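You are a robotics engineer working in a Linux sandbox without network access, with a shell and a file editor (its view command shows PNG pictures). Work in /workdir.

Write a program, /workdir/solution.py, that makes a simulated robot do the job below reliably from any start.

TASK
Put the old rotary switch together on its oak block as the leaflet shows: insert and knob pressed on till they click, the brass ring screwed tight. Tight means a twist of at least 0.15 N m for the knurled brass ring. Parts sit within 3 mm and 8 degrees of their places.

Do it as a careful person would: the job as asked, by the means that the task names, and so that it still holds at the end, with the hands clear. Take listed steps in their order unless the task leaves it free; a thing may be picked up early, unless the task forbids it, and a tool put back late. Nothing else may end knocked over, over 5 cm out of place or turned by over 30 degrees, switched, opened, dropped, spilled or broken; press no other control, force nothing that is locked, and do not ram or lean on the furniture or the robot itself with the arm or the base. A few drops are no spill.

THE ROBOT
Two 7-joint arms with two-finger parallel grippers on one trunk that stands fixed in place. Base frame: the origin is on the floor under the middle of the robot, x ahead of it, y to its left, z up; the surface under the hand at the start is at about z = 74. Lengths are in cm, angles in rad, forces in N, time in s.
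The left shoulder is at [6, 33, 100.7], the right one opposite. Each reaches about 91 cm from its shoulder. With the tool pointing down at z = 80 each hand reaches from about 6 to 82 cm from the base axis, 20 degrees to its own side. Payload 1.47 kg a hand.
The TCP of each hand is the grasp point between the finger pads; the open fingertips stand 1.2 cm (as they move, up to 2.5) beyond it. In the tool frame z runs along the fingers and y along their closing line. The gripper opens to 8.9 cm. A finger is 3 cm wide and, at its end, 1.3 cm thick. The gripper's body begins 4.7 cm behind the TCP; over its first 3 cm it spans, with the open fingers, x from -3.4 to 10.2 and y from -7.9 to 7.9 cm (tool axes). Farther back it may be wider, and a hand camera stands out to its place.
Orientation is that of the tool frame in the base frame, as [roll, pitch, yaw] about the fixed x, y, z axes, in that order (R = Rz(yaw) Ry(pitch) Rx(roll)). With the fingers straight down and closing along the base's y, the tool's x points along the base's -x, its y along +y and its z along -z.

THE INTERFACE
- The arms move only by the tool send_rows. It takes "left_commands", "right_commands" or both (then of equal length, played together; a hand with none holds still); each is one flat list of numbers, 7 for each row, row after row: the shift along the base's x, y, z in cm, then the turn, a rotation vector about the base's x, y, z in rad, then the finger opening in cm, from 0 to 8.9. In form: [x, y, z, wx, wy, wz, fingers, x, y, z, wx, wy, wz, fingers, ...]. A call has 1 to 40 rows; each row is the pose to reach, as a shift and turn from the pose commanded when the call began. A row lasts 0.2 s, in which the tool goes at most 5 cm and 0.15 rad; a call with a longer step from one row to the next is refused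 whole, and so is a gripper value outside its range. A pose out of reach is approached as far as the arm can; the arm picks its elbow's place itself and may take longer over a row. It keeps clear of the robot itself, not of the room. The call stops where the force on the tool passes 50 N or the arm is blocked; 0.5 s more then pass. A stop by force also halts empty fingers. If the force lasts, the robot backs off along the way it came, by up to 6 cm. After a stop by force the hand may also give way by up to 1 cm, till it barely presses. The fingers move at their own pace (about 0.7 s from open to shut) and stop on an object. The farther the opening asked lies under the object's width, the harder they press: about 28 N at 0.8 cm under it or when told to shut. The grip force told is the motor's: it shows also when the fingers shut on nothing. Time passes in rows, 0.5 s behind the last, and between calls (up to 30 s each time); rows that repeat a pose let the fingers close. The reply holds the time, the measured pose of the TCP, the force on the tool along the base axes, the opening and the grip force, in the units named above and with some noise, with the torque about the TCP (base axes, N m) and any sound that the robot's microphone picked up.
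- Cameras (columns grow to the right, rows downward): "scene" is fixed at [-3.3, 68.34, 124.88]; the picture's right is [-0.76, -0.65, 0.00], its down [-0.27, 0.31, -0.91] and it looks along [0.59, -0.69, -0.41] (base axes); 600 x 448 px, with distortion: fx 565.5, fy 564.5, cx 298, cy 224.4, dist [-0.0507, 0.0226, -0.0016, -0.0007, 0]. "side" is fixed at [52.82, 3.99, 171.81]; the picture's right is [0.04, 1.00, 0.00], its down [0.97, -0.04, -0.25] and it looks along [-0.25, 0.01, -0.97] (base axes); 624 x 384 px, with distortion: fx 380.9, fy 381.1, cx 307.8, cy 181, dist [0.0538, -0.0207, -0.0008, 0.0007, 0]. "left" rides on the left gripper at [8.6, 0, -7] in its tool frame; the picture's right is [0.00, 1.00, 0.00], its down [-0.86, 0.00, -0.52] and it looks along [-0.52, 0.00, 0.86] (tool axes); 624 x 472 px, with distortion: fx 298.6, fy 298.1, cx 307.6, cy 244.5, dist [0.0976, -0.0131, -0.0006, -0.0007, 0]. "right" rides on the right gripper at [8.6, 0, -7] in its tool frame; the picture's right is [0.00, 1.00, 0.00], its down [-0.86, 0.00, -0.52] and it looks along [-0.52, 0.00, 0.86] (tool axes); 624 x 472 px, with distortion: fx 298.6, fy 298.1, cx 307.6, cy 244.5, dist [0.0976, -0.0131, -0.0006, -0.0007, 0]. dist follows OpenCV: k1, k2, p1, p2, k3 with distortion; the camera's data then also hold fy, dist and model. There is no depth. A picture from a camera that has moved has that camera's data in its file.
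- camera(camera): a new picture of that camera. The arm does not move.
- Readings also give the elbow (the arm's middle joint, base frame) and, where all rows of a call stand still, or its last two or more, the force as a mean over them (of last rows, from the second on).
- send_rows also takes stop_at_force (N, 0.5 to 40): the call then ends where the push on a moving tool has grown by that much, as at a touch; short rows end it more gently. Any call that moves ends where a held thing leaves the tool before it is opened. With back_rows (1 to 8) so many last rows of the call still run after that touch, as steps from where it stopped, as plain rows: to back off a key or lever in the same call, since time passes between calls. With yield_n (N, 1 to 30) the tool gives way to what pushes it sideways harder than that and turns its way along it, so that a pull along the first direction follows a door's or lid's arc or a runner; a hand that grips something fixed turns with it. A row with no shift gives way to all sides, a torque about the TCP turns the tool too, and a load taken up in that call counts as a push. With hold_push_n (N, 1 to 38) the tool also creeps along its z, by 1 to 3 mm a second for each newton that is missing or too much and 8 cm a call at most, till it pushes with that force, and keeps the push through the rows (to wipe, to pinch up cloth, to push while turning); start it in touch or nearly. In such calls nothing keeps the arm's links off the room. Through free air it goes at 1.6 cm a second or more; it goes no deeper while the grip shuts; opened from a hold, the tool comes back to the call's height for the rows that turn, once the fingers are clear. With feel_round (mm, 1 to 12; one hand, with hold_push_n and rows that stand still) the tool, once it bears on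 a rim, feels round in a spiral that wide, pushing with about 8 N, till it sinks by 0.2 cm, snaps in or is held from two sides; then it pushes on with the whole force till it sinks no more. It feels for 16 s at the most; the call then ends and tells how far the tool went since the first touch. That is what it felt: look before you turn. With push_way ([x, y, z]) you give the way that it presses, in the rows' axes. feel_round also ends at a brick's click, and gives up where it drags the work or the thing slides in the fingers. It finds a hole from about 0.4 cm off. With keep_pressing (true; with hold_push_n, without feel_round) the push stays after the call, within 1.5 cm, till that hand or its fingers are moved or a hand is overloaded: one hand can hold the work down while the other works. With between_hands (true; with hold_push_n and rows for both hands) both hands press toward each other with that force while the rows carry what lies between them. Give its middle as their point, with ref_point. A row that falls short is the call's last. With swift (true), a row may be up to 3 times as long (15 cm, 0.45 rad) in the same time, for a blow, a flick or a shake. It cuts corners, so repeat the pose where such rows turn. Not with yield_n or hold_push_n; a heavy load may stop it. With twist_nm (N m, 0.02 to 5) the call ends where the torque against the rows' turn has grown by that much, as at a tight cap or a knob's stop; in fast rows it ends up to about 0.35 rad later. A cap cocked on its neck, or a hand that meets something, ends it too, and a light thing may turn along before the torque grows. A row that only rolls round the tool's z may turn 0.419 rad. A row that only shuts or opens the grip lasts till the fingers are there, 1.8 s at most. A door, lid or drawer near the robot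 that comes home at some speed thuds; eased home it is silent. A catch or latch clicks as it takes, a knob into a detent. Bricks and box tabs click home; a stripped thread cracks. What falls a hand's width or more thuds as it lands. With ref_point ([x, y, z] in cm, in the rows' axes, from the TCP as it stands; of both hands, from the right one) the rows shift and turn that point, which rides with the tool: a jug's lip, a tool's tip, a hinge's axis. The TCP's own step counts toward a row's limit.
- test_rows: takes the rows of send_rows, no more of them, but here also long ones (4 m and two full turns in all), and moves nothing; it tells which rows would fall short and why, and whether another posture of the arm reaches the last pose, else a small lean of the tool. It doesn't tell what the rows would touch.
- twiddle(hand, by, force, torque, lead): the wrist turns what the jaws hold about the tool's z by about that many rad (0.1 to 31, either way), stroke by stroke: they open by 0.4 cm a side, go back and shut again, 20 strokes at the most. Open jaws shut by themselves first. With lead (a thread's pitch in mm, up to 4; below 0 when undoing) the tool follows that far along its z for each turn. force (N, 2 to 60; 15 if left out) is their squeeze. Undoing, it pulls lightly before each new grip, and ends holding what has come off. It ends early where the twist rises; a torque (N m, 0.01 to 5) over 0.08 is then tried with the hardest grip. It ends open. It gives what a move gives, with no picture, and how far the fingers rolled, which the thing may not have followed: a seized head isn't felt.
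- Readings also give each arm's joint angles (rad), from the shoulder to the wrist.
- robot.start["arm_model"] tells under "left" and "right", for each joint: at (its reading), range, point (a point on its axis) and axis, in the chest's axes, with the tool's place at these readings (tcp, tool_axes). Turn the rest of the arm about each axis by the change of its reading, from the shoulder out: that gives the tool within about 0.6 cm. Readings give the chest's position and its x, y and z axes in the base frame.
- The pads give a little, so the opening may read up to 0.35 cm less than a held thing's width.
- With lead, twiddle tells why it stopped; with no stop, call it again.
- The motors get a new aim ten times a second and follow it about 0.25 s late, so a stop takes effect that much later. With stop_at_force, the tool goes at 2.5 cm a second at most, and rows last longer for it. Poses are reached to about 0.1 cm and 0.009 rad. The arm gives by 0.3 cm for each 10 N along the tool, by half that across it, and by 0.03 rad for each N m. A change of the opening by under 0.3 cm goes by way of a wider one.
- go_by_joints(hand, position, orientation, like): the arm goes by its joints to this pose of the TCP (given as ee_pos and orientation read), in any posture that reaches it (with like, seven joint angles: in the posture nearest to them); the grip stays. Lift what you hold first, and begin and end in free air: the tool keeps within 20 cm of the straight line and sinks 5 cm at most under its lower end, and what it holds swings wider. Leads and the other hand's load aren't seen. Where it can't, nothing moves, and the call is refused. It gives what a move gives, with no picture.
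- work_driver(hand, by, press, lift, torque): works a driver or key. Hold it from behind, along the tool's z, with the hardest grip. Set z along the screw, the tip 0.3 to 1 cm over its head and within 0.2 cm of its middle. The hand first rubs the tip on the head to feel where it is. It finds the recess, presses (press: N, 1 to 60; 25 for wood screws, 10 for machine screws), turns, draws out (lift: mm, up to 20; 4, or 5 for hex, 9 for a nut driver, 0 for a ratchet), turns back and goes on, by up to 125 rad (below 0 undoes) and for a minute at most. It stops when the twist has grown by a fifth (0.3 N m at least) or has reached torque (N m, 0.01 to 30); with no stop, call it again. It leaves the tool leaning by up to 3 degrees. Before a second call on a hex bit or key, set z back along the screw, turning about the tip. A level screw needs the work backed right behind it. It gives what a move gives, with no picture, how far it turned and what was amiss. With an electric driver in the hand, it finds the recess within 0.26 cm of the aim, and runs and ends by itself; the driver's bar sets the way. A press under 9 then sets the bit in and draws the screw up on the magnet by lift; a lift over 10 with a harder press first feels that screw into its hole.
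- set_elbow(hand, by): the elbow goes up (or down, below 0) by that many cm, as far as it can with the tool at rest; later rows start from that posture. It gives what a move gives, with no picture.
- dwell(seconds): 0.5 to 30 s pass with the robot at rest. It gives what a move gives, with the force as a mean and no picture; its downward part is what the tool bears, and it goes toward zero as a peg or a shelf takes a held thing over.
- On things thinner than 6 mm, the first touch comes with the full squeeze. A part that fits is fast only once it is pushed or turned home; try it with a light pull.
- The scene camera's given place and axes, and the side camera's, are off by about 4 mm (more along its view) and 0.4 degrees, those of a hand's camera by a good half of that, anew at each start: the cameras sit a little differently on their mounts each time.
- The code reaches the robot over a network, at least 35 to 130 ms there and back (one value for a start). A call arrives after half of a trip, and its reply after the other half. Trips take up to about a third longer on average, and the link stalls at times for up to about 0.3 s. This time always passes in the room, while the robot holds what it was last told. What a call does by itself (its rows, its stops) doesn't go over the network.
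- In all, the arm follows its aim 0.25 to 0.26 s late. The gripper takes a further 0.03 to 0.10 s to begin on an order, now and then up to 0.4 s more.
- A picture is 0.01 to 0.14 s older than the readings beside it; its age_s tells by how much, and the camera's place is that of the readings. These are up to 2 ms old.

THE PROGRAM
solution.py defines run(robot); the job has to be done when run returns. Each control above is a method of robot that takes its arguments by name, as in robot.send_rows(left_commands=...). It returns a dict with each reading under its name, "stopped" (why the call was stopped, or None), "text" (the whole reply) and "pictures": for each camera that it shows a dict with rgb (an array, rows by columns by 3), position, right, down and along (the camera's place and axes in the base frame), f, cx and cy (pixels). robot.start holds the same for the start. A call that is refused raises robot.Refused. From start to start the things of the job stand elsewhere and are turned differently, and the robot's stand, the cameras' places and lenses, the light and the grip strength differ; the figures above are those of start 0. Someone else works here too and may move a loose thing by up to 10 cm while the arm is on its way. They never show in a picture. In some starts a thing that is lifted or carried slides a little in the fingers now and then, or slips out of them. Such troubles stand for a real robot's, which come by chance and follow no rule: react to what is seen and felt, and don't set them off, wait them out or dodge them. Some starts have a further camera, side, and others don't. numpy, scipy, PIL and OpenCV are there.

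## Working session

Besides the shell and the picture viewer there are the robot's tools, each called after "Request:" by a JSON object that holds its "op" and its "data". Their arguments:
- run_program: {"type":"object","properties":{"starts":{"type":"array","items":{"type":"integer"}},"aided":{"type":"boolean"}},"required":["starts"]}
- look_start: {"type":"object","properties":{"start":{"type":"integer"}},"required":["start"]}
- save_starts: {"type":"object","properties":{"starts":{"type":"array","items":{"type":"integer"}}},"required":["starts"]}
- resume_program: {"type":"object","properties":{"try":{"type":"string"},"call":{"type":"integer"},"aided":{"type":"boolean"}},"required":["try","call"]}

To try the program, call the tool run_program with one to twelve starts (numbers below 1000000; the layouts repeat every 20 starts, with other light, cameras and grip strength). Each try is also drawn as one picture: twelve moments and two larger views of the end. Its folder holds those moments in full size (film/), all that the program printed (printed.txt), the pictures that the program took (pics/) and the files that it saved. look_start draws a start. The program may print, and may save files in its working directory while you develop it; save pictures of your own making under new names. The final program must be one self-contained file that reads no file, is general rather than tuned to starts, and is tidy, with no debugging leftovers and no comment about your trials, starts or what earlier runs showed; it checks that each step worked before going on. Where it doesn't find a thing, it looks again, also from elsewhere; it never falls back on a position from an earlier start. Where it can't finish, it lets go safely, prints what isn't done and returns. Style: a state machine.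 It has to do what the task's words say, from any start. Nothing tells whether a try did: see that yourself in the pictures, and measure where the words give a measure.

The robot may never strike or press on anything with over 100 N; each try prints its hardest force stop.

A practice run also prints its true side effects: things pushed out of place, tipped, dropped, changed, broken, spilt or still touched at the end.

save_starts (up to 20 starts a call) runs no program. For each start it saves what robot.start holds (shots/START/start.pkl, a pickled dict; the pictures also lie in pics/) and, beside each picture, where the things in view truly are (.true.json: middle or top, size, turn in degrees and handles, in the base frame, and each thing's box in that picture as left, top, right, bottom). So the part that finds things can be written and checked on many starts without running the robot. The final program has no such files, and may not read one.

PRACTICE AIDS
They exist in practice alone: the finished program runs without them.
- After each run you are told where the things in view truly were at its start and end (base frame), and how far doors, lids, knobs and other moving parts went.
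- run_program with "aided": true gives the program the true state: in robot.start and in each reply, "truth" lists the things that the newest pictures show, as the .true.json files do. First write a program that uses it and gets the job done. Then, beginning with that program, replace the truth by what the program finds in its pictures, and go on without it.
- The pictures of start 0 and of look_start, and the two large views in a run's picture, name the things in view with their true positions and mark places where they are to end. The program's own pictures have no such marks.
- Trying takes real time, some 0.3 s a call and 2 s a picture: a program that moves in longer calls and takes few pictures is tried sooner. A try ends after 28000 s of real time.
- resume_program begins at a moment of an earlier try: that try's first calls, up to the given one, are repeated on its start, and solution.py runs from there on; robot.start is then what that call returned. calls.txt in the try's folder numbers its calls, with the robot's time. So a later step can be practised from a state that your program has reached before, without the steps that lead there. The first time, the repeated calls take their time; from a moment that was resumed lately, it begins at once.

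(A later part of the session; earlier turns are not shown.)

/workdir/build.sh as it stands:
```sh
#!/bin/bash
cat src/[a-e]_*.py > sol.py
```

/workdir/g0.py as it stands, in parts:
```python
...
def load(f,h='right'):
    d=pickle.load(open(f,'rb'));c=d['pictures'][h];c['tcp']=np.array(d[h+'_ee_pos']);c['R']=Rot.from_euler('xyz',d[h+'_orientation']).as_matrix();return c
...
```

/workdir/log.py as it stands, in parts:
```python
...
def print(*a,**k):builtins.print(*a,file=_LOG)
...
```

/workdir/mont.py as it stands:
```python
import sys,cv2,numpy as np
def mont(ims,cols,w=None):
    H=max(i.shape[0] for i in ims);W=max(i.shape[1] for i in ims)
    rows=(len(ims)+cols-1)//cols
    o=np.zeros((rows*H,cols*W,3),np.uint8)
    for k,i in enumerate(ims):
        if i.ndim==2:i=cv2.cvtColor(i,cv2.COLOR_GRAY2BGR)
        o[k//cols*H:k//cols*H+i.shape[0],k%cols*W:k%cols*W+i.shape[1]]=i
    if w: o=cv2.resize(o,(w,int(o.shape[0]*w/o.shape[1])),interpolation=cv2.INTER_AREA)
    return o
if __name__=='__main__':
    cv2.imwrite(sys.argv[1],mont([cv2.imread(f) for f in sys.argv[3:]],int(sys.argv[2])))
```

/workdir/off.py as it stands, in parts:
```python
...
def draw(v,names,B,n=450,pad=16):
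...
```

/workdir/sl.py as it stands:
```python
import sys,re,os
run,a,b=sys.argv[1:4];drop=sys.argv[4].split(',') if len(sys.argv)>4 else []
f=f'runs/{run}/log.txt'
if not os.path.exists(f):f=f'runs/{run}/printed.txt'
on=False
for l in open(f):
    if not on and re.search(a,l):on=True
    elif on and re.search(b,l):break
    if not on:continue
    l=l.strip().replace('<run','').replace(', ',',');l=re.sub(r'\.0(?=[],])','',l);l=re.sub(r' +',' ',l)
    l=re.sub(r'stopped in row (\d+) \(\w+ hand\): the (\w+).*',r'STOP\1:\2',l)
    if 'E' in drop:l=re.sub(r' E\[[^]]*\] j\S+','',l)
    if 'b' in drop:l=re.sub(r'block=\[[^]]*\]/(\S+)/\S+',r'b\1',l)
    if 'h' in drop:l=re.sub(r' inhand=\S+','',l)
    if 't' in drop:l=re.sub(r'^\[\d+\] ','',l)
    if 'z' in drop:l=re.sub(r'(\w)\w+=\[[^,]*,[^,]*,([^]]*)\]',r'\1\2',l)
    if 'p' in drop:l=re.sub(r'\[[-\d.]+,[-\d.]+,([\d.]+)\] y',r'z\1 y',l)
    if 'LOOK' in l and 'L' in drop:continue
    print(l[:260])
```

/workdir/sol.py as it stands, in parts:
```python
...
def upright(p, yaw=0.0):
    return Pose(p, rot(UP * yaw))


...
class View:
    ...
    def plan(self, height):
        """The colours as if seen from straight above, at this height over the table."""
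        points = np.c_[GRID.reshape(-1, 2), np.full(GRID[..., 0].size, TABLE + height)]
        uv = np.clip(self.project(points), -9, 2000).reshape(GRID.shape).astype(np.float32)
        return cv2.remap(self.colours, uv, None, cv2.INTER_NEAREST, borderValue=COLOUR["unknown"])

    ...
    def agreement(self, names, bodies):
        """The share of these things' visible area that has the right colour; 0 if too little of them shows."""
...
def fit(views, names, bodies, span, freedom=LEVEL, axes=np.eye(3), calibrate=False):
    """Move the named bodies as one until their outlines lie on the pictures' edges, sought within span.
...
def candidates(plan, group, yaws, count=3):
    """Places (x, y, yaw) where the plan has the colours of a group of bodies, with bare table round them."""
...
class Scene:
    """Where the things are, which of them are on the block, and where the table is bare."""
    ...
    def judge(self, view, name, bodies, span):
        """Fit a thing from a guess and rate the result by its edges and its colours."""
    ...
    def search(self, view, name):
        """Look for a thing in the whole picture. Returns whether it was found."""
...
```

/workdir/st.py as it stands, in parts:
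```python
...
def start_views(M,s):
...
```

View /workdir/tmp/m.png

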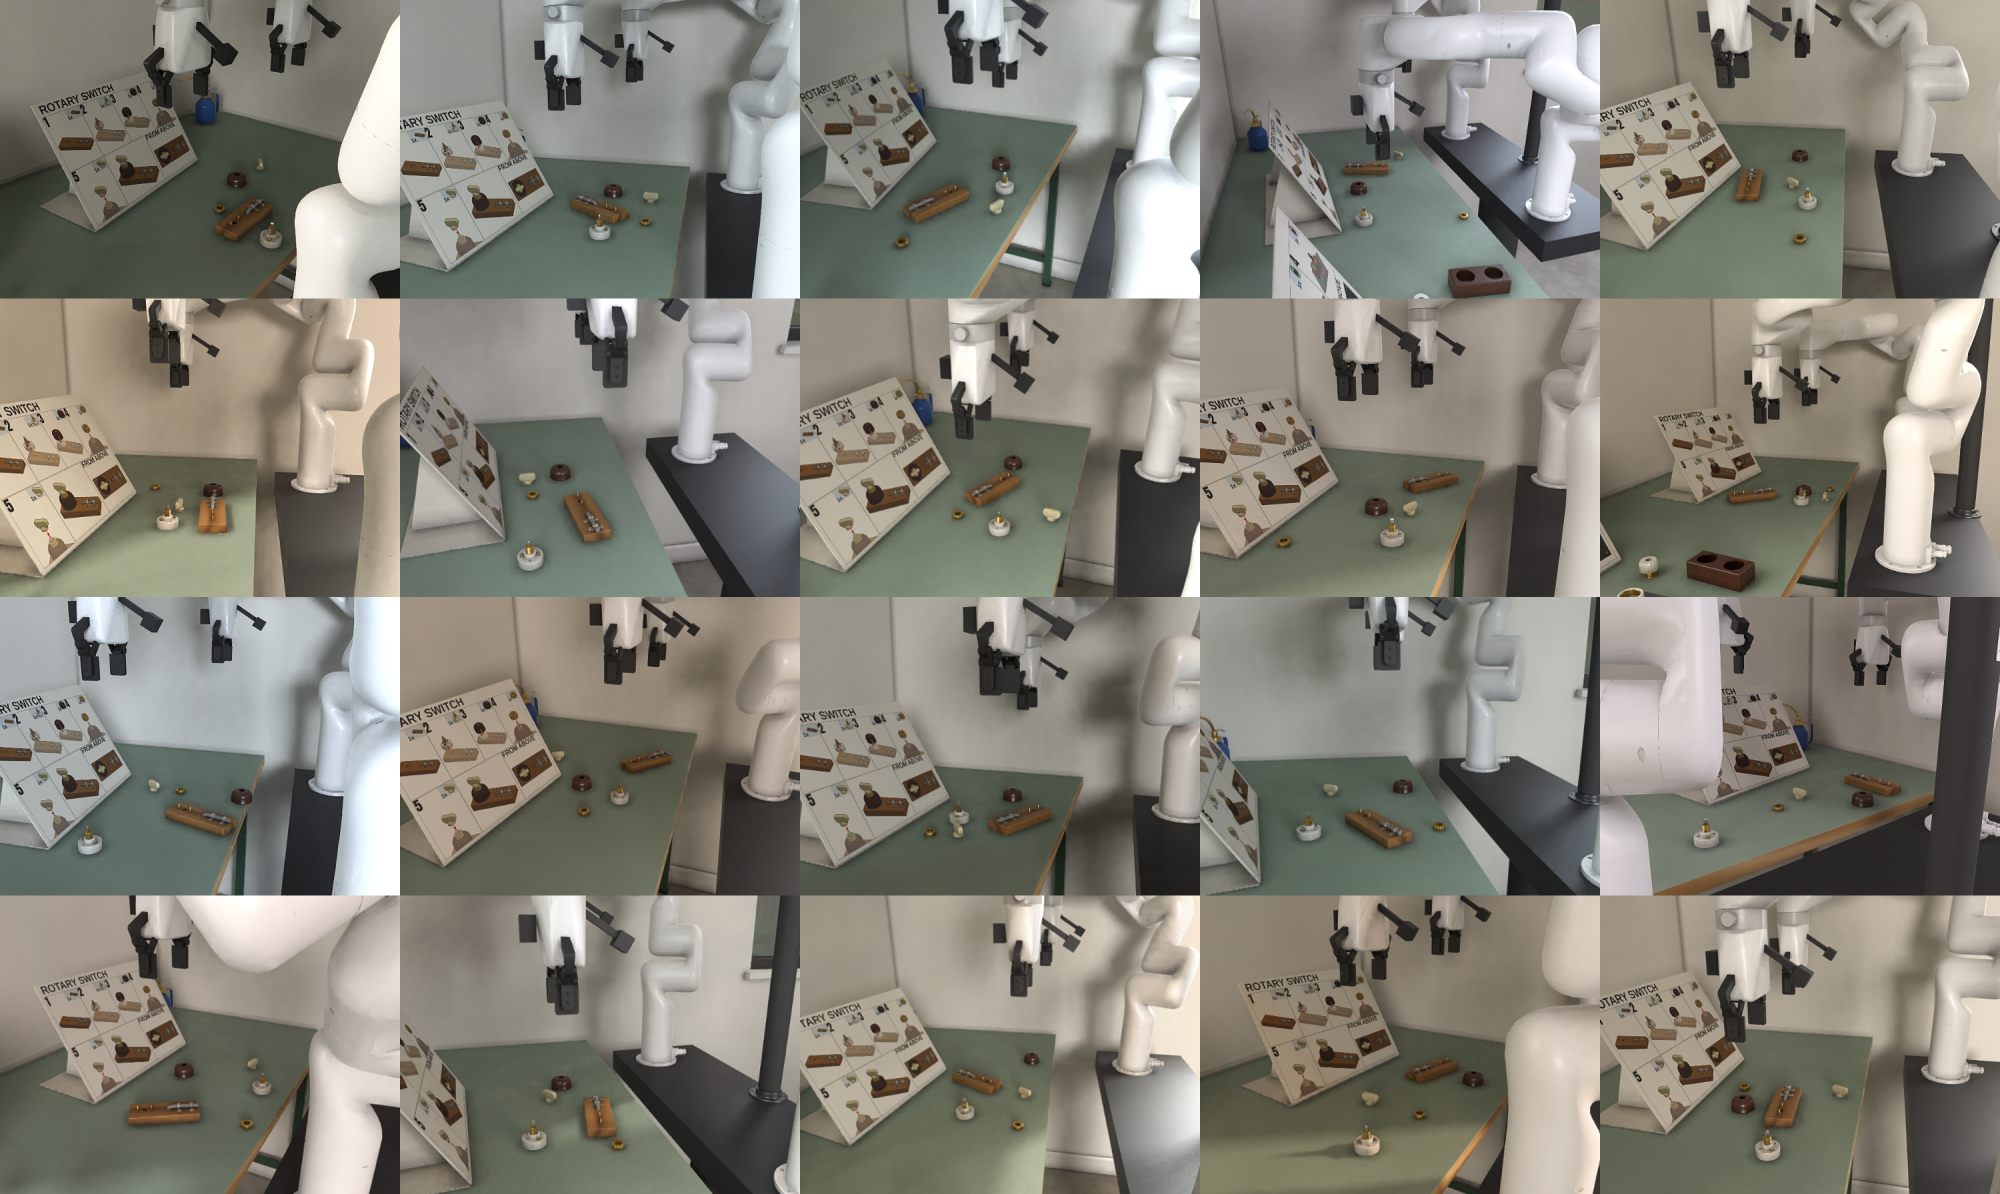

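```bash
cd /workdir && ./build.sh && python - <<'E'
import sol as M, st, numpy as np
names=set()
for s in range(20):
    V,B,T=st.start_views(M,s)
    L=[t for n,t in T.items() if 'leaf' in n]
    print(s,' '.join(f"{k[0]}({B[k].p[0]:.0f},{B[k].p[1]:.0f},{np.degrees(B[k].yaw):.0f})" for k in M.SHAPES),'L',[(np.round(t['centre'][:2]).tolist(),round(t['yaw'])) for t in L], 'start',[np.round(v.tool.p).tolist() for v in V])
    names|=set(T)
print(names)
E
```

```text
0 b(35,11,-89) i(27,9,18) c(47,-7,-103) r(42,7,-22) k(47,-19,126) L [([70.0, 12.0], -81)] start [[42.0, 19.0, 105.0], [37.0, -11.0, 107.0]]
1 b(39,-2,-29) i(39,8,-94) c(42,-18,-92) r(30,0,71) k(31,-15,178) L [([69.0, 8.0], -94)] start [[45.0, 10.0, 103.0], [38.0, -27.0, 107.0]]
2 b(50,2,68) i(40,-8,20) c(45,-20,96) r(50,21,-42) k(38,2,-109) L [([77.0, -6.0], -80)] start [[35.0, 17.0, 109.0], [45.0, -21.0, 99.0]]
3 b(47,-6,-14) i(59,24,143) c(57,7,157) r(31,30,-167) k(38,-15,-56) L [([75.0, 8.0], -88)] start [[57.0, 34.0, 100.0], [37.0, -14.0, 109.0]]
4 b(52,-11,-80) i(36,-8,-18) c(42,-36,-94) r(36,7,171) k(41,-17,142) L [([73.0, -8.0], -100)] start [[50.0, 2.0, 108.0], [41.0, -34.0, 109.0]]
5 b(31,-2,-83) i(40,-1,131) c(33,-23,-30) r(50,-25,-104) k(40,-10,-92) L [([64.0, 1.0], -93)] start [[39.0, 4.0, 109.0], [44.0, -30.0, 103.0]]
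6 b(41,-11,101) i(52,5,90) c(45,-26,-176) r(52,-17,51) k(53,-24,-178) L [([69.0, -21.0], -83)] start [[39.0, 7.0, 109.0], [38.0, -26.0, 109.0]]
7 b(46,-13,65) i(41,6,-90) c(47,-25,-19) r(52,4,2) k(31,-2,-6) L [([73.0, 6.0], -94)] start [[45.0, 10.0, 100.0], [48.0, -34.0, 102.0]]
8 b(36,-23,52) i(38,14,-161) c(47,1,136) r(57,22,-32) k(39,0,-114) L [([73.0, 8.0], -87)] start [[44.0, 15.0, 103.0], [42.0, -20.0, 102.0]]
9 b(57,7,-139) i(37,4,124) c(39,-6,-75) r(31,-12,-177) k(31,-0,97) L [([74.0, -8.0], -95)] start [[42.0, 19.0, 102.0], [41.0, -21.0, 103.0]]
10 b(39,-5,163) i(53,13,77) c(28,-18,52) r(45,-19,39) k(52,-18,146) L [([71.0, -5.0], -86)] start [[50.0, 8.0, 108.0], [36.0, -28.0, 109.0]]
11 b(42,-35,-130) i(42,-16,-44) c(53,-19,-27) r(48,-7,8) k(66,-32,37) L [([73.0, -3.0], -98)] start [[39.0, -4.0, 109.0], [39.0, -41.0, 105.0]]
12 b(39,-20,61) i(55,-13,7) c(48,-33,60) r(58,-4,-102) k(52,-6,131) L [([75.0, -7.0], -92)] start [[39.0, 7.0, 105.0], [46.0, -38.0, 100.0]]
13 b(45,7,121) i(56,11,-43) c(34,-14,-86) r(30,11,-23) k(53,-13,-33) L [([76.0, 9.0], -76)] start [[42.0, 20.0, 107.0], [38.0, -10.0, 107.0]]
14 b(30,-40,1) i(32,10,77) c(28,-29,146) r(37,-10,154) k(40,-19,10) L [([64.0, -17.0], -75)] start [[46.0, -1.0, 106.0], [43.0, -47.0, 102.0]]
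15 b(47,23,-145) i(29,-1,119) c(50,0,-108) r(26,15,-115) k(35,-12,-101) L [([70.0, 3.0], -90)] start [[39.0, 26.0, 108.0], [38.0, -8.0, 107.0]]
16 b(34,5,-99) i(47,8,35) c(38,-19,-172) r(32,13,149) k(42,-11,124) L [([70.0, -1.0], -83)] start [[43.0, 18.0, 103.0], [37.0, -13.0, 107.0]]
17 b(51,-11,-26) i(53,4,-1) c(40,-32,-102) r(39,6,97) k(39,-8,145) L [] start [[39.0, 6.0, 108.0], [36.0, -29.0, 109.0]]
18 b(42,-20,73) i(38,24,135) c(32,-15,77) r(35,8,155) k(48,8,3) L [([70.0, -3.0], -94)] start [[44.0, 14.0, 104.0], [42.0, -19.0, 107.0]]
19 b(43,-1,-84) i(42,12,-132) c(53,-4,-0) r(56,-13,71) k(32,-14,156) L [([73.0, -11.0], -90)] start [[45.0, 12.0, 99.0], [46.0, -25.0, 98.0]]
{'porcelain fuse cap', 'knurled brass ring', 'two-hole fuse cover', 'cream wing knob', 'oak switch block', 'porcelain switch insert', 'round switch cover', 'switch leaflet'}
```

```bash
cd /workdir && cat > t7.py <<'E'
import sol as M, st, numpy as np, cv2, pickle, off
from mont import mont
ims=[]
for s,k in ((6,'block'),(7,'block'),(9,'block'),(12,'knob'),(14,'knob'),(19,'knob')):
    V,B,T=st.start_views(M,s);d=pickle.load(open(f'shots/{s}/start.pkl','rb'))
    for v,h in zip(V,('left','right')):
        v.rgb=d['pictures'][h]['rgb']
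        S=M.Scene();ok=S.search(v,k);last=S.last
        sc,b=S.judge(v,k,{k:B[k]},1.0)
        b2,q=M.fit([v],[k],{k:B[k]},1.0)
        print(s,h,k,ok,last,'from truth',round(sc,2),round(q,2),round(v.agreement([k],b2),2),np.round(b[k].p-B[k].p,2))
        if k=='block':
            print('   cand',np.round(M.candidates(v.plan(1.7),{k:M.upright([-4.2,0,0])},np.arange(0,np.pi,.1)),1).tolist(),np.round(B[k]([4.2,0,0]),1),round(B[k].yaw,1))
        ims.append(off.draw(v,[k],S.bodies if ok else b,300,40))
cv2.imwrite('tmp/g.png',mont(ims,4))
E
python t7.py
```

```text
6 left block True [0.93, 0.79, 0.0] from truth 0.93 0.99 0.83 [ 0.2   0.12 -0.  ]
   cand [[40.8, -6.2, 1.8], [41.0, -9.2, 1.7], [40.2, -3.2, 1.7]] [40.6 -6.5 74. ] 1.8
6 right block False [0.69, 0.61, 0.55, 0.53, 0.53, 0.47, 0.0] from truth 0.61 0.61 0.54 [-0.37 -0.09 -0.  ]
   cand [[40.0, -6.8, 1.7], [40.5, -9.8, 1.7], [39.8, -3.8, 1.7]] [40.6 -6.5 74. ] 1.8
7 left block True [0.85, 0.79, 0.0] from truth 0.85 0.85 0.84 [-0.04  0.09 -0.  ]
   cand [[47.5, -9.0, 1.1], [48.8, -6.2, 1.1], [46.0, -11.8, 1.1]] [47.7 -9.2 74. ] 1.1
7 right block False [0.52, 0.43, 0.42, 0.41, 0.37, 0.36, 0.0] from truth 0.52 0.99 0.42 [-0.03  0.04 -0.  ]
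   cand [[47.5, -9.8, 1.1], [46.0, -12.5, 1.1], [48.8, -7.0, 1.1]] [47.7 -9.2 74. ] 1.1
9 left block True [0.95, 0.8, 0.0] from truth 0.95 0.99 0.85 [ 0.03 -0.14  0.  ]
   cand [[53.0, 4.2, 0.7], [55.2, 6.2, 0.7], [50.8, 2.2, 0.7]] [53.4  4.2 74. ] -2.4
9 right block False [0.53, 0.43, 0.43, 0.4, 0.39, 0.34, 0.0] from truth 0.53 0.99 0.43 [0.14 0.38 0.  ]
   cand [[53.0, 4.0, 0.7], [50.2, 1.8, 0.7], [55.2, 6.0, 0.7]] [53.4  4.2 74. ] -2.4
12 left knob True [0.93, 0.93, 0.64, 0.0] from truth 0.93 1.0 0.83 [ 0.29  0.04 -0.  ]
12 right knob False [0.57, 0.56, 0.55, 0.54, 0.54, 0.53, 0.52, 0.51, 0.47, 0.0] from truth 0.97 0.97 0.95 [-0.06 -0.06 -0.  ]
14 left knob True [0.98, 0.98, 0.98, 0.0] from truth 0.98 0.98 0.98 [ 0.03  0.01 -0.  ]
14 right knob True [0.72, 0.69, 0.47, 0.35, 0.3, 0.29, 0.23, 0.18, 0.16, 0.0] from truth 0.98 0.98 0.89 [-0.13  0.32 -0.  ]
19 left knob True [0.72, 0.68, 0.68, 0.53, 0.52, 0.5, 0.38, 0.35, 0.33, 0.0] from truth 0.0 0.0 0.0 [0. 0. 0.]
19 right knob False [0.49, 0.48, 0.47, 0.46, 0.46, 0.44, 0.44, 0.4, 0.39, 0.0] from truth 0.0 0.0 0.0 [0. 0. 0.]
```

View /workdir/tmp/g.png

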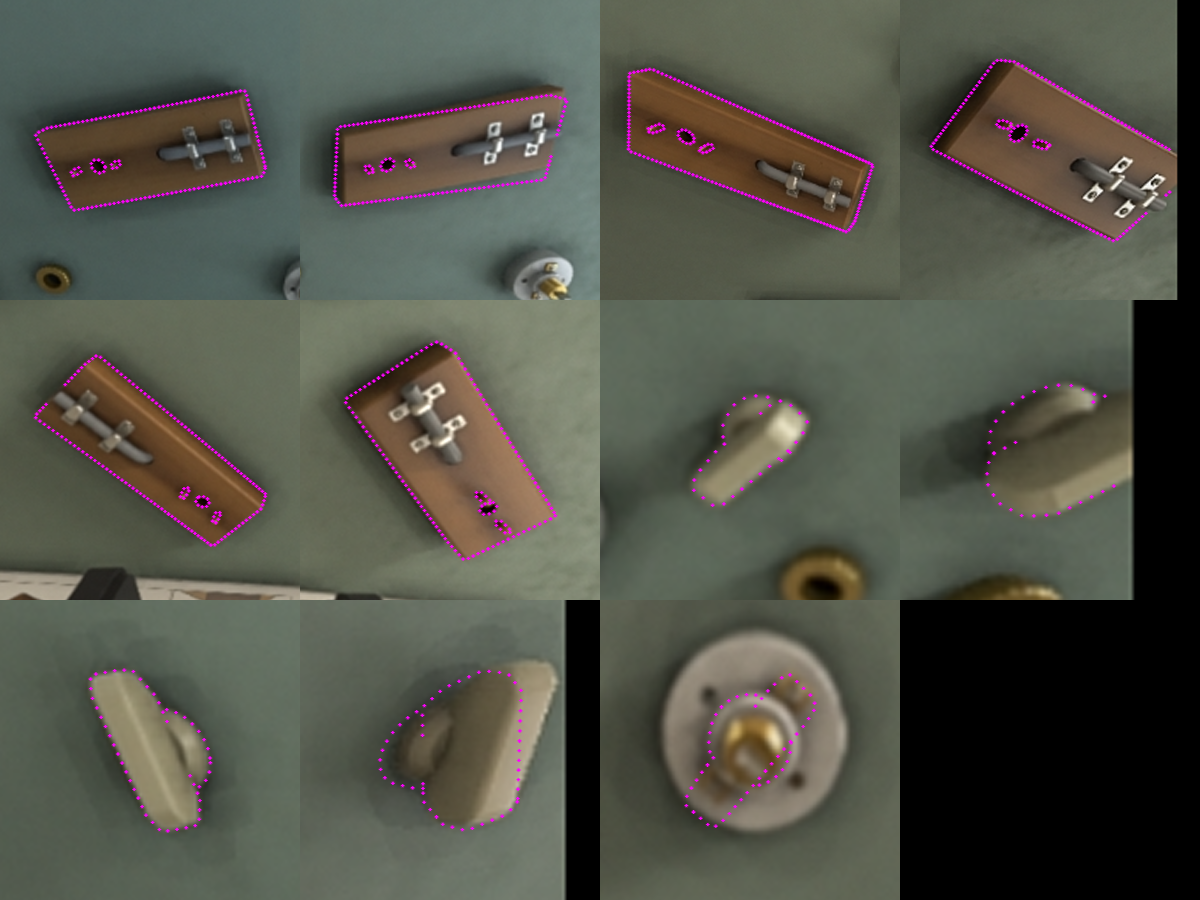

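```bash
cd /workdir && ls runs; python - <<'E'
import sol as M, st, numpy as np
print([[round(float(b.p[2]),2) for b in st.start_views(M,s)[1].values()][0] for s in range(20)])
V,B,T=st.start_views(M,9)
for n in T: print(T[n])
E
python sl.py 013_start1 'turned 5' '=====' E,t,z,p,L,h | cut -c1-150 | head -70
```

```text
002_start0
003_start0
004_start0
005_start0
006_start0
007_start0
008_start0
009_start0
010_start0
011_start0
012_start0
013_start1
013_start2
013_start4
014_start1
015_start14
016_start14
[74.0, 74.0, 74.0, 74.0, 74.0, 74.0, 74.0, 74.0, 74.0, 74.0, 74.0, 74.0, 74.0, 74.0, 74.0, 74.0, 74.0, 74.0, 74.0, 74.0]
{'name': 'oak switch block', 'centre': [53.3, 4.1, 75.5], 'size': [15.4, 5.8, 3.1], 'yaw': -139.0, 'tilt': 0, 'foot_top_z': [74.0, 77.1], 'box': [117, 182, 248, 293]}
{'name': 'round switch cover', 'centre': [39.1, -5.8, 75.3], 'size': [5.4, 5.4, 2.7], 'yaw': -75.0, 'tilt': 0, 'foot_top_z': [74.0, 76.7], 'box': [12, 84, 92, 148]}
{'name': 'porcelain switch insert', 'centre': [37.2, 3.8, 76.4], 'size': [4.6, 4.6, 4.9], 'yaw': 124.0, 'tilt': 0, 'foot_top_z': [74.0, 78.9], 'box': [119, 72, 177, 128]}
{'name': 'knurled brass ring', 'centre': [31.4, -11.6, 74.4], 'size': [2.6, 2.6, 0.9], 'yaw': -177.0, 'tilt': 0, 'foot_top_z': [74.0, 74.9]}
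{'name': 'cream wing knob', 'centre': [30.7, -0.3, 75.2], 'size': [4.0, 2.2, 2.5], 'yaw': 97.0, 'tilt': 0, 'foot_top_z': [74.0, 76.5], 'box': [36, -8, 97, 29]}
{'name': 'two-hole fuse cover', 'centre': [40.0, 51.0, 75.8], 'size': [12.2, 5.4, 3.6], 'yaw': -8.0, 'tilt': 0, 'foot_top_z': [74.0, 77.6], 'box': [554, 46, 651, 196]}
{'name': 'switch leaflet', 'centre': [74.5, -8.2, 87.3], 'size': [42.0, 19.3, 26.5], 'yaw': -95.0, 'tilt': 0, 'foot_top_z': [74.0, 100.5], 'box': [-42, 295, 270, 507]}
{'name': 'porcelain fuse cap', 'centre': [54.0, 54.0, 75.6], 'size': [3.4, 3.4, 3.3], 'yaw': 90.0, 'tilt': 0, 'foot_top_z': [74.0, 77.3], 'box': [567, 232, 619, 267]}
turned 5.346258847291894
r screw z81.34 y103 F[-0.2,-0.2,-0.1] Tz0.01 o3.84 b74/-30/0 i76/-31/0 r78.8/-62/0
r screw z81.26 y-91 F[0.1,-0.5,-0.3] Tz-0.01 o3.84 b74/-30/0 i76/-31/0 r78.8/-62/0
r screw z81.44 y-16 F[0.8,-0.3,0.2] Tz-0.01 o3.84 b74/-30/0 i76/-31/0 r78.8/-62/0
r screw z81.34 y-16 F[0,0.2,-0.8] Tz0.0 o2.51 b74/-30/0 i76/-31/0 r78.8/-62/0
r screw z81.23 y104 F[-0.6,0.4,0.5] Tz-0.06 o2.51 b74/-30/0 i76/-31/0 r78.7/59/0 | STOP20:torque
turned 6.011693575296484
r screw z81.23 y104 F[-0.1,-1,-0.4] Tz-0.02 o3.83 b74/-30/0 i76/-31/0 r78.7/59/0
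r screw z83.85 y-88 F[-0.7,0.4,0.7] Tz0.01 o3.83 b74/-30/0 i76/-31/0 r78.7/59/0
r screw z84.56 y-50 F[-0.3,0.8,0] Tz0.02 o3.83 b74/-30/0 i76/-31/0 r78.7/59/0
axis 0.9468599033816425 <[38.641 -1.768 74. ] yaw -29.7 z [0. 0.]>
r screw z81.64 y-50 F[0,-0.1,0.1] Tz-0.02 o3.83 b74/-30/0 i76/-31/0 r78.7/59/0
r screw z81.64 y-50 F[-0.2,0.6,0.5] Tz0.01 o2.51 b74/-30/0 i76/-31/0 r78.7/59/0
r screw z81.57 y-50 F[-3.2,-2,9.9] Tz0.05 o2.51 b74/-30/0 i76/-31/0 r78.7/58/0
r screw z81.56 y-55 F[-1.6,-2.5,9] Tz0.08 o2.51 b74/-30/0 i76/-31/0 r78.7/54/0
r screw z81.56 y-59 F[-1.5,-2,9.7] Tz0.15 o2.51 b74/-30/0 i76/-31/0 r78.7/49/0
r screw z81.55 y-64 F[-2.6,-1.7,8.9] Tz0.15 o2.51 b74/-30/0 i76/-31/0 r78.7/45/0
r screw z81.53 y-68 F[-3,-0.1,11.1] Tz0.23 o2.51 b74/-30/0 i76/-32/0 r78.7/42/0
r screw z81.46 y-73 F[-2.6,-2,11.6] Tz0.11 o2.58 b74/-31/0 i76/-32/0 r78.7/41/0
r screw z81.4 y-77 F[-2.5,-1.7,9.3] Tz0.09 o2.58 b74/-31/0 i76/-32/0 r78.7/41/0
r screw z81.34 y-82 F[-3.3,-1.2,11.4] Tz0.06 o2.58 b74/-31/0 i76/-32/0 r78.7/41/0
r screw z81.23 y-87 F[-1.2,-0.1,9.9] Tz-0.01 o2.55 b74/-31/0 i76/-32/0 r78.7/41/0
r screw z81.21 y-91 F[-0.3,-2,10.3] Tz0.14 o2.55 b74/-31/0 i76/-32/0 r78.7/40/0
r screw z81.21 y-91 F[-0.3,0,0.2] Tz0.0 o3.78 b74/-31/0 i76/-32/0 r78.7/40/0
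r screw z84.32 y-51 F[0.2,-0.2,0.2] Tz-0.03 o3.78 b74/-31/0 i76/-32/0 r78.7/40/0
axis 0.9516908212560387 <[38.731 -1.688 74. ] yaw -30.8 z [0. 0.]>
r screw z81.34 y-51 F[0.5,-0.2,0.2] Tz0.0 o3.78 b74/-31/0 i76/-32/0 r78.7/40/0
r screw z81.38 y-51 F[-0.6,-1.5,-1.2] Tz0.0 o2.59 b74/-30/0 i76/-32/0 r78.7/41/0
r screw z81.22 y-51 F[-5.5,-4.2,12.5] Tz-0.06 o2.59 b74/-30/0 i76/-32/0 r78.7/41/0
r screw z81.21 y-55 F[-2.9,-3,12.5] Tz0.08 o2.59 b74/-31/0 i76/-32/0 r78.7/37/0
r screw z81.2 y-59 F[-4.1,-2.5,13.5] Tz0.16 o2.59 b74/-31/0 i76/-32/0 r78.7/33/0
r screw z81.2 y-64 F[-3.5,-2.6,15] Tz0.14 o2.59 b74/-31/0 i76/-32/0 r78.7/28/0
r screw z81.2 y-69 F[-2.9,-0.6,13.2] Tz0.16 o2.59 b74/-31/0 i76/-33/0 r78.7/25/0
r screw z81.21 y-73 F[-3,-0.5,12.2] Tz0.15 o2.56 b74/-31/0 i76/-33/0 r78.7/23/0
r screw z81.21 y-78 F[-2.3,-1.7,12.4] Tz0.11 o2.56 b74/-31/0 i76/-33/0 r78.7/23/0
r screw z81.21 y-82 F[-2.4,-1,13] Tz0.21 o2.5 b74/-32/0 i76/-33/0 r78.7/22/0
r screw z81.21 y-87 F[-1.2,-0.6,14] Tz0.21 o2.5 b74/-32/0 i76/-33/0 r78.7/18/0
r screw z81.21 y-91 F[-1.8,-0.5,12.5] Tz0.19 o2.5 b74/-32/0 i76/-33/0 r78.7/13/0
r screw z81.21 y-91 F[-0.6,0.7,0.9] Tz0.01 o3.81 b74/-32/0 i76/-33/0 r78.7/13/0
r screw z84.23 y-51 F[0.4,0.2,-0.1] Tz0.01 o3.81 b74/-32/0 i76/-33/0 r78.7/13/0
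axis 0.9636803874092009 <[38.801 -1.594 74. ] yaw -31.7 z [ 0. -0.]>
r screw z81.38 y-51 F[-0.4,-0.2,-0.1] Tz-0.01 o3.81 b74/-32/0 i76/-33/0 r78.7/13/0
r screw z81.41 y-51 F[0.2,0.8,0.4] Tz0.0 o2.6 b74/-31/0 i76/-32/0 r78.7/14/0
r screw z81.2 y-51 F[-5.1,-4.6,16.4] Tz-0.06 o2.6 b74/-31/0 i76/-32/0 r78.7/14/0
r screw z81.21 y-55 F[-3.9,-3.6,17.8] Tz0.09 o2.56 b74/-31/0 i76/-33/0 r78.7/13/0
r screw z81.21 y-60 F[-2.4,-3.6,14.9] Tz0.14 o2.53 b74/-32/0 i76/-33/0 r78.7/13/0
r screw z81.21 y-64 F[-1,-3,13.6] Tz0.18 o2.53 b74/-32/0 i76/-33/0 r78.7/10/0
r screw z81.21 y-69 F[-2.2,-3.5,15.8] Tz0.25 o2.53 b74/-32/0 i76/-33/0 r78.7/7/0
r screw z81.19 y-73 F[-3.1,-3.4,17.2] Tz0.22 o2.53 b74/-32/0 i76/-33/0 r78.7/3/0
r screw z81.19 y-78 F[-1.7,-1.5,16.6] Tz0.26 o2.53 b74/-32/0 i76/-34/0 r78.7/-2/0
r screw z81.19 y-82 F[-1.1,-1.1,16.4] Tz0.21 o2.53 b74/-32/0 i76/-34/0 r78.7/-6/0
r screw z81.18 y-87 F[-3,-0.9,15.7] Tz0.27 o2.53 b74/-33/0 i76/-34/0 r78.7/-9/0
r screw z81.18 y-91 F[-1.6,-1.1,15.7] Tz0.25 o2.53 b74/-33/0 i76/-34/0 r78.7/-14/0
r screw z81.18 y-91 F[1,0.5,0.2] Tz-0.01 o3.73 b74/-33/0 i76/-34/0 r78.7/-14/0
r screw z88.47 y-92 F[-0.7,0.3,0.1] Tz0.0 o3.73 b74/-33/0 i76/-34/0 r78.7/-14/0
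```

```bash
cd /workdir && for r in 012_start0 013_start2; do echo $r; python sl.py $r 'turned (5\.9|6)' '=====' E,t,z,p,L,h | sed 's/r screw //;s/l screw //;s/i7[0-9.]*\/[-0-9]*\/0//' | cut -c1-110 | head -48; done; grep -h -i -A12 "moving parts\|went" runs/013_start1/*.txt | head -20; ls runs/013_start1
```

```text
012_start0
turned 6.027160293661601
z81.47 y106 F[2.8,0.5,0] Tz0.05 o2.53 b74/-89/0 r78.7/-30/0
z81.47 y101 F[-0.5,2.2,1.6] Tz0.1 o2.53 b74/-89/0 r78.7/-35/0
z81.47 y95 F[-0.8,1.3,3.1] Tz0.09 o2.53 b74/-89/0 r78.7/-40/0
z81.37 y95 F[0.6,-0.2,0.8] Tz0.01 o3.86 b74/-89/0 r78.7/-40/0
z81.58 y-96 F[0.4,1,0.8] Tz0.01 o3.86 b74/-89/0 r78.7/-40/0
z81.55 y-66 F[-1,0.3,-0.8] Tz0.01 o3.86 b74/-89/0 r78.7/-40/0
z81.54 y-65 F[-0.4,-0.4,0.3] Tz-0.01 o3.86 b74/-89/0 r78.7/-40/0
z81.55 y-65 F[0.6,-1.4,-0.1] Tz0.01 o2.59 b74/-89/0 r78.7/-40/0
z81.55 y-68 F[0.4,1.6,-0.5] Tz-0.03 o2.58 b74/-89/0 r78.7/-44/0 | STOP2:torque
turned 6.033877842892117
z81.56 y-73 F[-1.1,-0.8,2] Tz0.18 o2.59 b74/-89/0 r78.7/-46/0
z81.55 y-79 F[-2.9,-0.2,3.8] Tz0.09 o2.59 b74/-89/0 r78.7/-46/0
z81.53 y-85 F[-3.2,-1.9,3] Tz0.07 o2.57 b74/-89/0 r78.7/-46/0
z81.52 y-91 F[-2.3,0.2,2.8] Tz0.15 o2.51 b74/-89/0 r78.7/-46/0
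z81.51 y-96 F[-2,-3.1,0.5] Tz0.2 o2.51 b74/-89/0 r78.7/-48/0
z81.5 y-102 F[0.4,-0.2,0.4] Tz0.24 o2.58 b74/-89/0 r78.7/-53/0
z81.49 y-108 F[0.4,-1.7,0.2] Tz0.16 o2.61 b74/-89/0 r78.7/-53/0
z81.5 y-113 F[0.4,0.6,-0.9] Tz0.16 o2.61 b74/-89/0 r78.7/-53/0 | heard: pop
z81.51 y-119 F[1,0.3,-0.2] Tz0.06 o2.61 b74/-89/0 r78.7/-53/0
z81.6 y-125 F[0.4,-0.9,1.8] Tz0.0 o2.52 b74/-89/0 r78.8/-53/1
z81.6 y-130 F[1.5,-0.1,0.3] Tz0.21 o2.52 b74/-89/0 r78.8/-54/0
z81.61 y-136 F[2.3,0.9,1.1] Tz0.2 o2.56 b74/-89/0 r78.8/-54/1
z81.62 y-142 F[-0.7,-0.1,0] Tz0.13 o2.59 b74/-89/0 r78.8/-54/0
z81.58 y-148 F[-1,0.5,2.9] Tz0.11 o2.59 b74/-89/0 r78.8/-54/1
z81.59 y-154 F[-0.2,0.1,0.2] Tz0.03 o2.54 b74/-89/0 r78.8/-54/1
z81.56 y-159 F[1.3,1.3,1.2] Tz0.12 o2.53 b74/-89/0 r78.8/-54/1
z81.58 y-165 F[1.6,-0.4,0.3] Tz0.27 o2.53 b74/-89/0 r78.8/-55/1
z81.58 y-170 F[0.5,-0.2,-0.6] Tz0.22 o2.64 b74/-89/0 r78.8/-55/1
z81.58 y-176 F[-0.9,1.6,-0.3] Tz0.17 o2.64 b74/-89/0 r78.8/-55/1
z81.61 y178 F[-0.3,-0.5,0.5] Tz0.07 o2.56 b74/-89/0 r78.8/-55/1
z81.61 y172 F[-0.2,-0.1,1.1] Tz0.1 o2.51 b74/-89/0 r78.8/-55/1
z81.59 y167 F[0.6,0.1,2.3] Tz0.2 o2.51 b74/-89/0 r78.8/-56/1
z81.57 y161 F[-0.3,-0.1,-0.2] Tz0.22 o2.54 b74/-89/0 r78.8/-56/1
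z81.6 y155 F[1,0.4,0.7] Tz0.18 o2.61 b74/-89/0 r78.8/-56/0
z81.6 y149 F[-0.8,0.3,0.7] Tz0.06 o2.61 b74/-89/0 r78.8/-56/0
z81.57 y143 F[0.5,0.1,2.3] Tz0.01 o2.58 b74/-89/0 r78.8/-56/0
z81.55 y138 F[0.4,-0.7,2.8] Tz0.14 o2.5 b74/-89/0 r78.8/-56/0
z81.56 y132 F[0.4,1.2,-0.2] Tz0.25 o2.55 b74/-90/0 r78.8/-57/0
z81.55 y126 F[0.6,0.7,0.3] Tz0.18 o2.61 b74/-90/0 r78.8/-57/0
z81.57 y121 F[2,1.6,0.6] Tz0.12 o2.61 b74/-90/0 r78.8/-57/1
z81.63 y115 F[2.4,1.3,-0.2] Tz0.05 o2.55 b74/-89/0 r78.8/-56/2
z81.62 y109 F[0.9,-0.4,-0.4] Tz0.1 o2.54 b74/-89/0 r78.8/-57/2
z81.64 y104 F[3.1,1.1,0.2] Tz0.28 o2.6 b74/-89/0 r78.8/-57/2
z81.62 y98 F[2.2,0.8,-0.5] Tz0.17 o2.57 b74/-89/0 r78.8/-57/2
z81.57 y92 F[1,-0.4,3.4] Tz0.15 o2.57 b74/-89/0 r78.8/-57/1
z81.49 y92 F[-0.4,0,0.8] Tz0.01 o3.82 b74/-89/0 r78.8/-56/0
z81.52 y-103 F[-0.5,0.3,0.3] Tz0.01 o3.82 b74/-89/0 r78.8/-56/0
013_start2
turned 6.004583708072944
z81.28 y-170 F[-0.4,-0.8,-1] Tz0.02 o3.85 b74/69/0  r78.7/-65/0
z84.55 y-130 F[0.9,0.8,-0.3] Tz-0.01 o3.85 b74/69/0  r78.7/-65/0
axis 0.9596602972399151 <[50.108 1.48 74. ] yaw 69.1 z [0. 0.]>
z81.69 y-130 F[-0.1,0.2,0.5] Tz-0.01 o3.85 b74/69/0  r78.7/-65/0
z81.7 y-130 F[-0.5,0.6,0.4] Tz-0.01 o2.56 b74/69/0  r78.7/-65/0
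z81.7 y-130 F[-3.5,3.6,10] Tz0.01 o2.56 b74/69/0  r78.7/-65/0
z81.7 y-134 F[-1.8,1.7,9.2] Tz0.09 o2.56 b74/69/0  r78.7/-70/0
z81.65 y-139 F[-1.9,1.2,8.7] Tz0.06 o2.54 b74/69/0  r78.7/-71/0
z81.55 y-143 F[-2.3,2.8,9.9] Tz0.04 o2.53 b74/69/0  r78.7/-71/0
z81.51 y-148 F[-2.9,2.6,9.3] Tz0.08 o2.53 b74/69/0  r78.7/-74/0
z81.48 y-152 F[-2.6,2,10.7] Tz0.06 o2.53 b74/69/0  r78.7/-77/0
z81.46 y-157 F[-1.3,1.9,9.7] Tz0.08 o2.53 b74/69/0  r78.7/-80/0
z81.44 y-161 F[-1.1,0.2,9.6] Tz0.17 o2.53 b74/69/0  r78.7/-84/0
z81.43 y-166 F[-1.3,0.1,11.5] Tz0.17 o2.54 b74/69/0  r78.7/-87/0
z81.38 y-170 F[-1.3,0.5,9.9] Tz0.2 o2.54 b74/68/0  r78.7/-89/0
z81.38 y-170 F[-0.2,0.6,0.6] Tz0.01 o3.74 b74/68/0  r78.7/-89/0
z84.11 y-130 F[0.2,0.6,-0.2] Tz0.01 o3.74 b74/68/0  r78.7/-89/0
axis 0.9717391304347827 <[50.235 1.379 74. ] yaw 68.0 z [ 0. -0.]>
z81.41 y-130 F[-0.2,0.1,-0.6] Tz-0.01 o3.74 b74/68/0  r78.7/-89/0
z81.42 y-130 F[-0.3,-0.6,0.3] Tz0.0 o2.55 b74/68/0  r78.7/-89/0
z81.4 y-130 F[-3.5,3.8,12.7] Tz-0.04 o2.55 b74/68/0  r78.7/-89/0
z81.3 y-135 F[-2.7,3.1,12.6] Tz0.11 o2.51 b74/68/0  r78.7/-89/0
z81.22 y-139 F[-3.1,2,13.2] Tz0.11 o2.51 b74/68/0  r78.7/-91/0
z81.21 y-144 F[-2.8,2.6,12.6] Tz0.11 o2.51 b74/68/0  r78.7/-95/0
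z81.21 y-148 F[-0.9,1.2,11.9] Tz0.14 o2.51 b74/67/0  r78.7/-100/0
z81.21 y-153 F[-0.3,2,13.3] Tz0.16 o2.58 b74/67/0  r78.7/-104/0
z81.2 y-157 F[0.4,1,13.4] Tz0.22 o2.58 b74/66/0  r78.7/-109/0
z81.2 y-162 F[-0.1,-0.2,12.1] Tz0.2 o2.58 b74/65/0  r78.7/-114/0
z81.2 y-167 F[1.4,-0.4,13.1] Tz0.23 o2.58 b74/64/0  r78.7/-118/0
z81.2 y-171 F[0.9,-0.7,13.4] Tz0.23 o2.58 b74/62/0  r78.7/-122/0
z81.2 y-171 F[-0.3,-0.1,0.7] Tz0.04 o3.82 b74/62/0  r78.7/-122/0
z84.02 y-130 F[0.2,0.3,0.2] Tz0.0 o3.82 b74/62/0  r78.7/-122/0
axis 0.6203090507726269 <[50.422 1.181 74. ] yaw 66.3 z [ 0. -0.]>
z81.65 y-130 F[0.5,0.6,0.8] Tz0.01 o3.82 b74/62/0  r78.7/-122/0
z81.65 y-130 F[0.2,-0.4,-0.6] Tz0.0 o2.56 b74/63/0  r78.7/-122/0
z81.52 y-130 F[-4.1,3.7,14.8] Tz-0.06 o2.56 b74/63/0  r78.7/-121/0
z81.31 y-135 F[-2.9,2.4,15.5] Tz-0.03 o2.53 b74/63/0  r78.7/-121/0
z81.22 y-139 F[-1.9,1.8,14.5] Tz0.19 o2.53 b74/63/0  r78.7/-122/0
z81.21 y-144 F[-1.6,0.9,15.4] Tz0.26 o2.53 b74/60/0  r78.7/-127/0
z81.2 y-148 F[0.6,-0.9,14.7] Tz0.28 o2.53 b74/59/0  r78.7/-131/0
z81.21 y-153 F[0.3,-0.8,16.3] Tz0.27 o2.53 b74/57/0  r78.7/-136/0
z81.21 y-157 F[-0.7,-1.5,16.3] Tz0.31 o2.53 b74/57/0  r78.7/-140/0
z81.21 y-161 F[1.7,-2,16.1] Tz0.26 o2.53 b74/56/0  r78.7/-144/0
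z81.21 y-166 F[2.1,-2.8,16.4] Tz0.27 o2.53 b74/54/0  r78.7/-149/0
z81.21 y-171 F[-0.6,-2.9,16.9] Tz0.3 o2.53 b74/51/0  r78.7/-153/0
z81.21 y-171 F[0.6,-0.2,0.4] Tz0.02 o3.77 b74/51/0  r78.7/-153/0
z88.12 y-171 F[0.1,-1.1,0.4] Tz0.03 o3.77 b74/51/0  r78.7/-153/0
calls.txt
film
film.png
pics
printed.txt
solution.py
v000.pkl
v001.pkl
v002.pkl
v003.pkl
v004.pkl
v005.pkl
v006.pkl
v007.pkl
v008.pkl
v009.pkl
v010.pkl
v011.pkl
v012.pkl
v013.pkl
v014.pkl
v015.pkl
v016.pkl
v017.pkl
v018.pkl
v019.pkl
v020.pkl
v021.pkl
v022.pkl
v023.pkl
v024.pkl
v025.pkl
v026.pkl
v027.pkl
v028.pkl
v029.pkl
v030.pkl
v031.pkl
v032.pkl
v033.pkl
v034.pkl
v035.pkl
```

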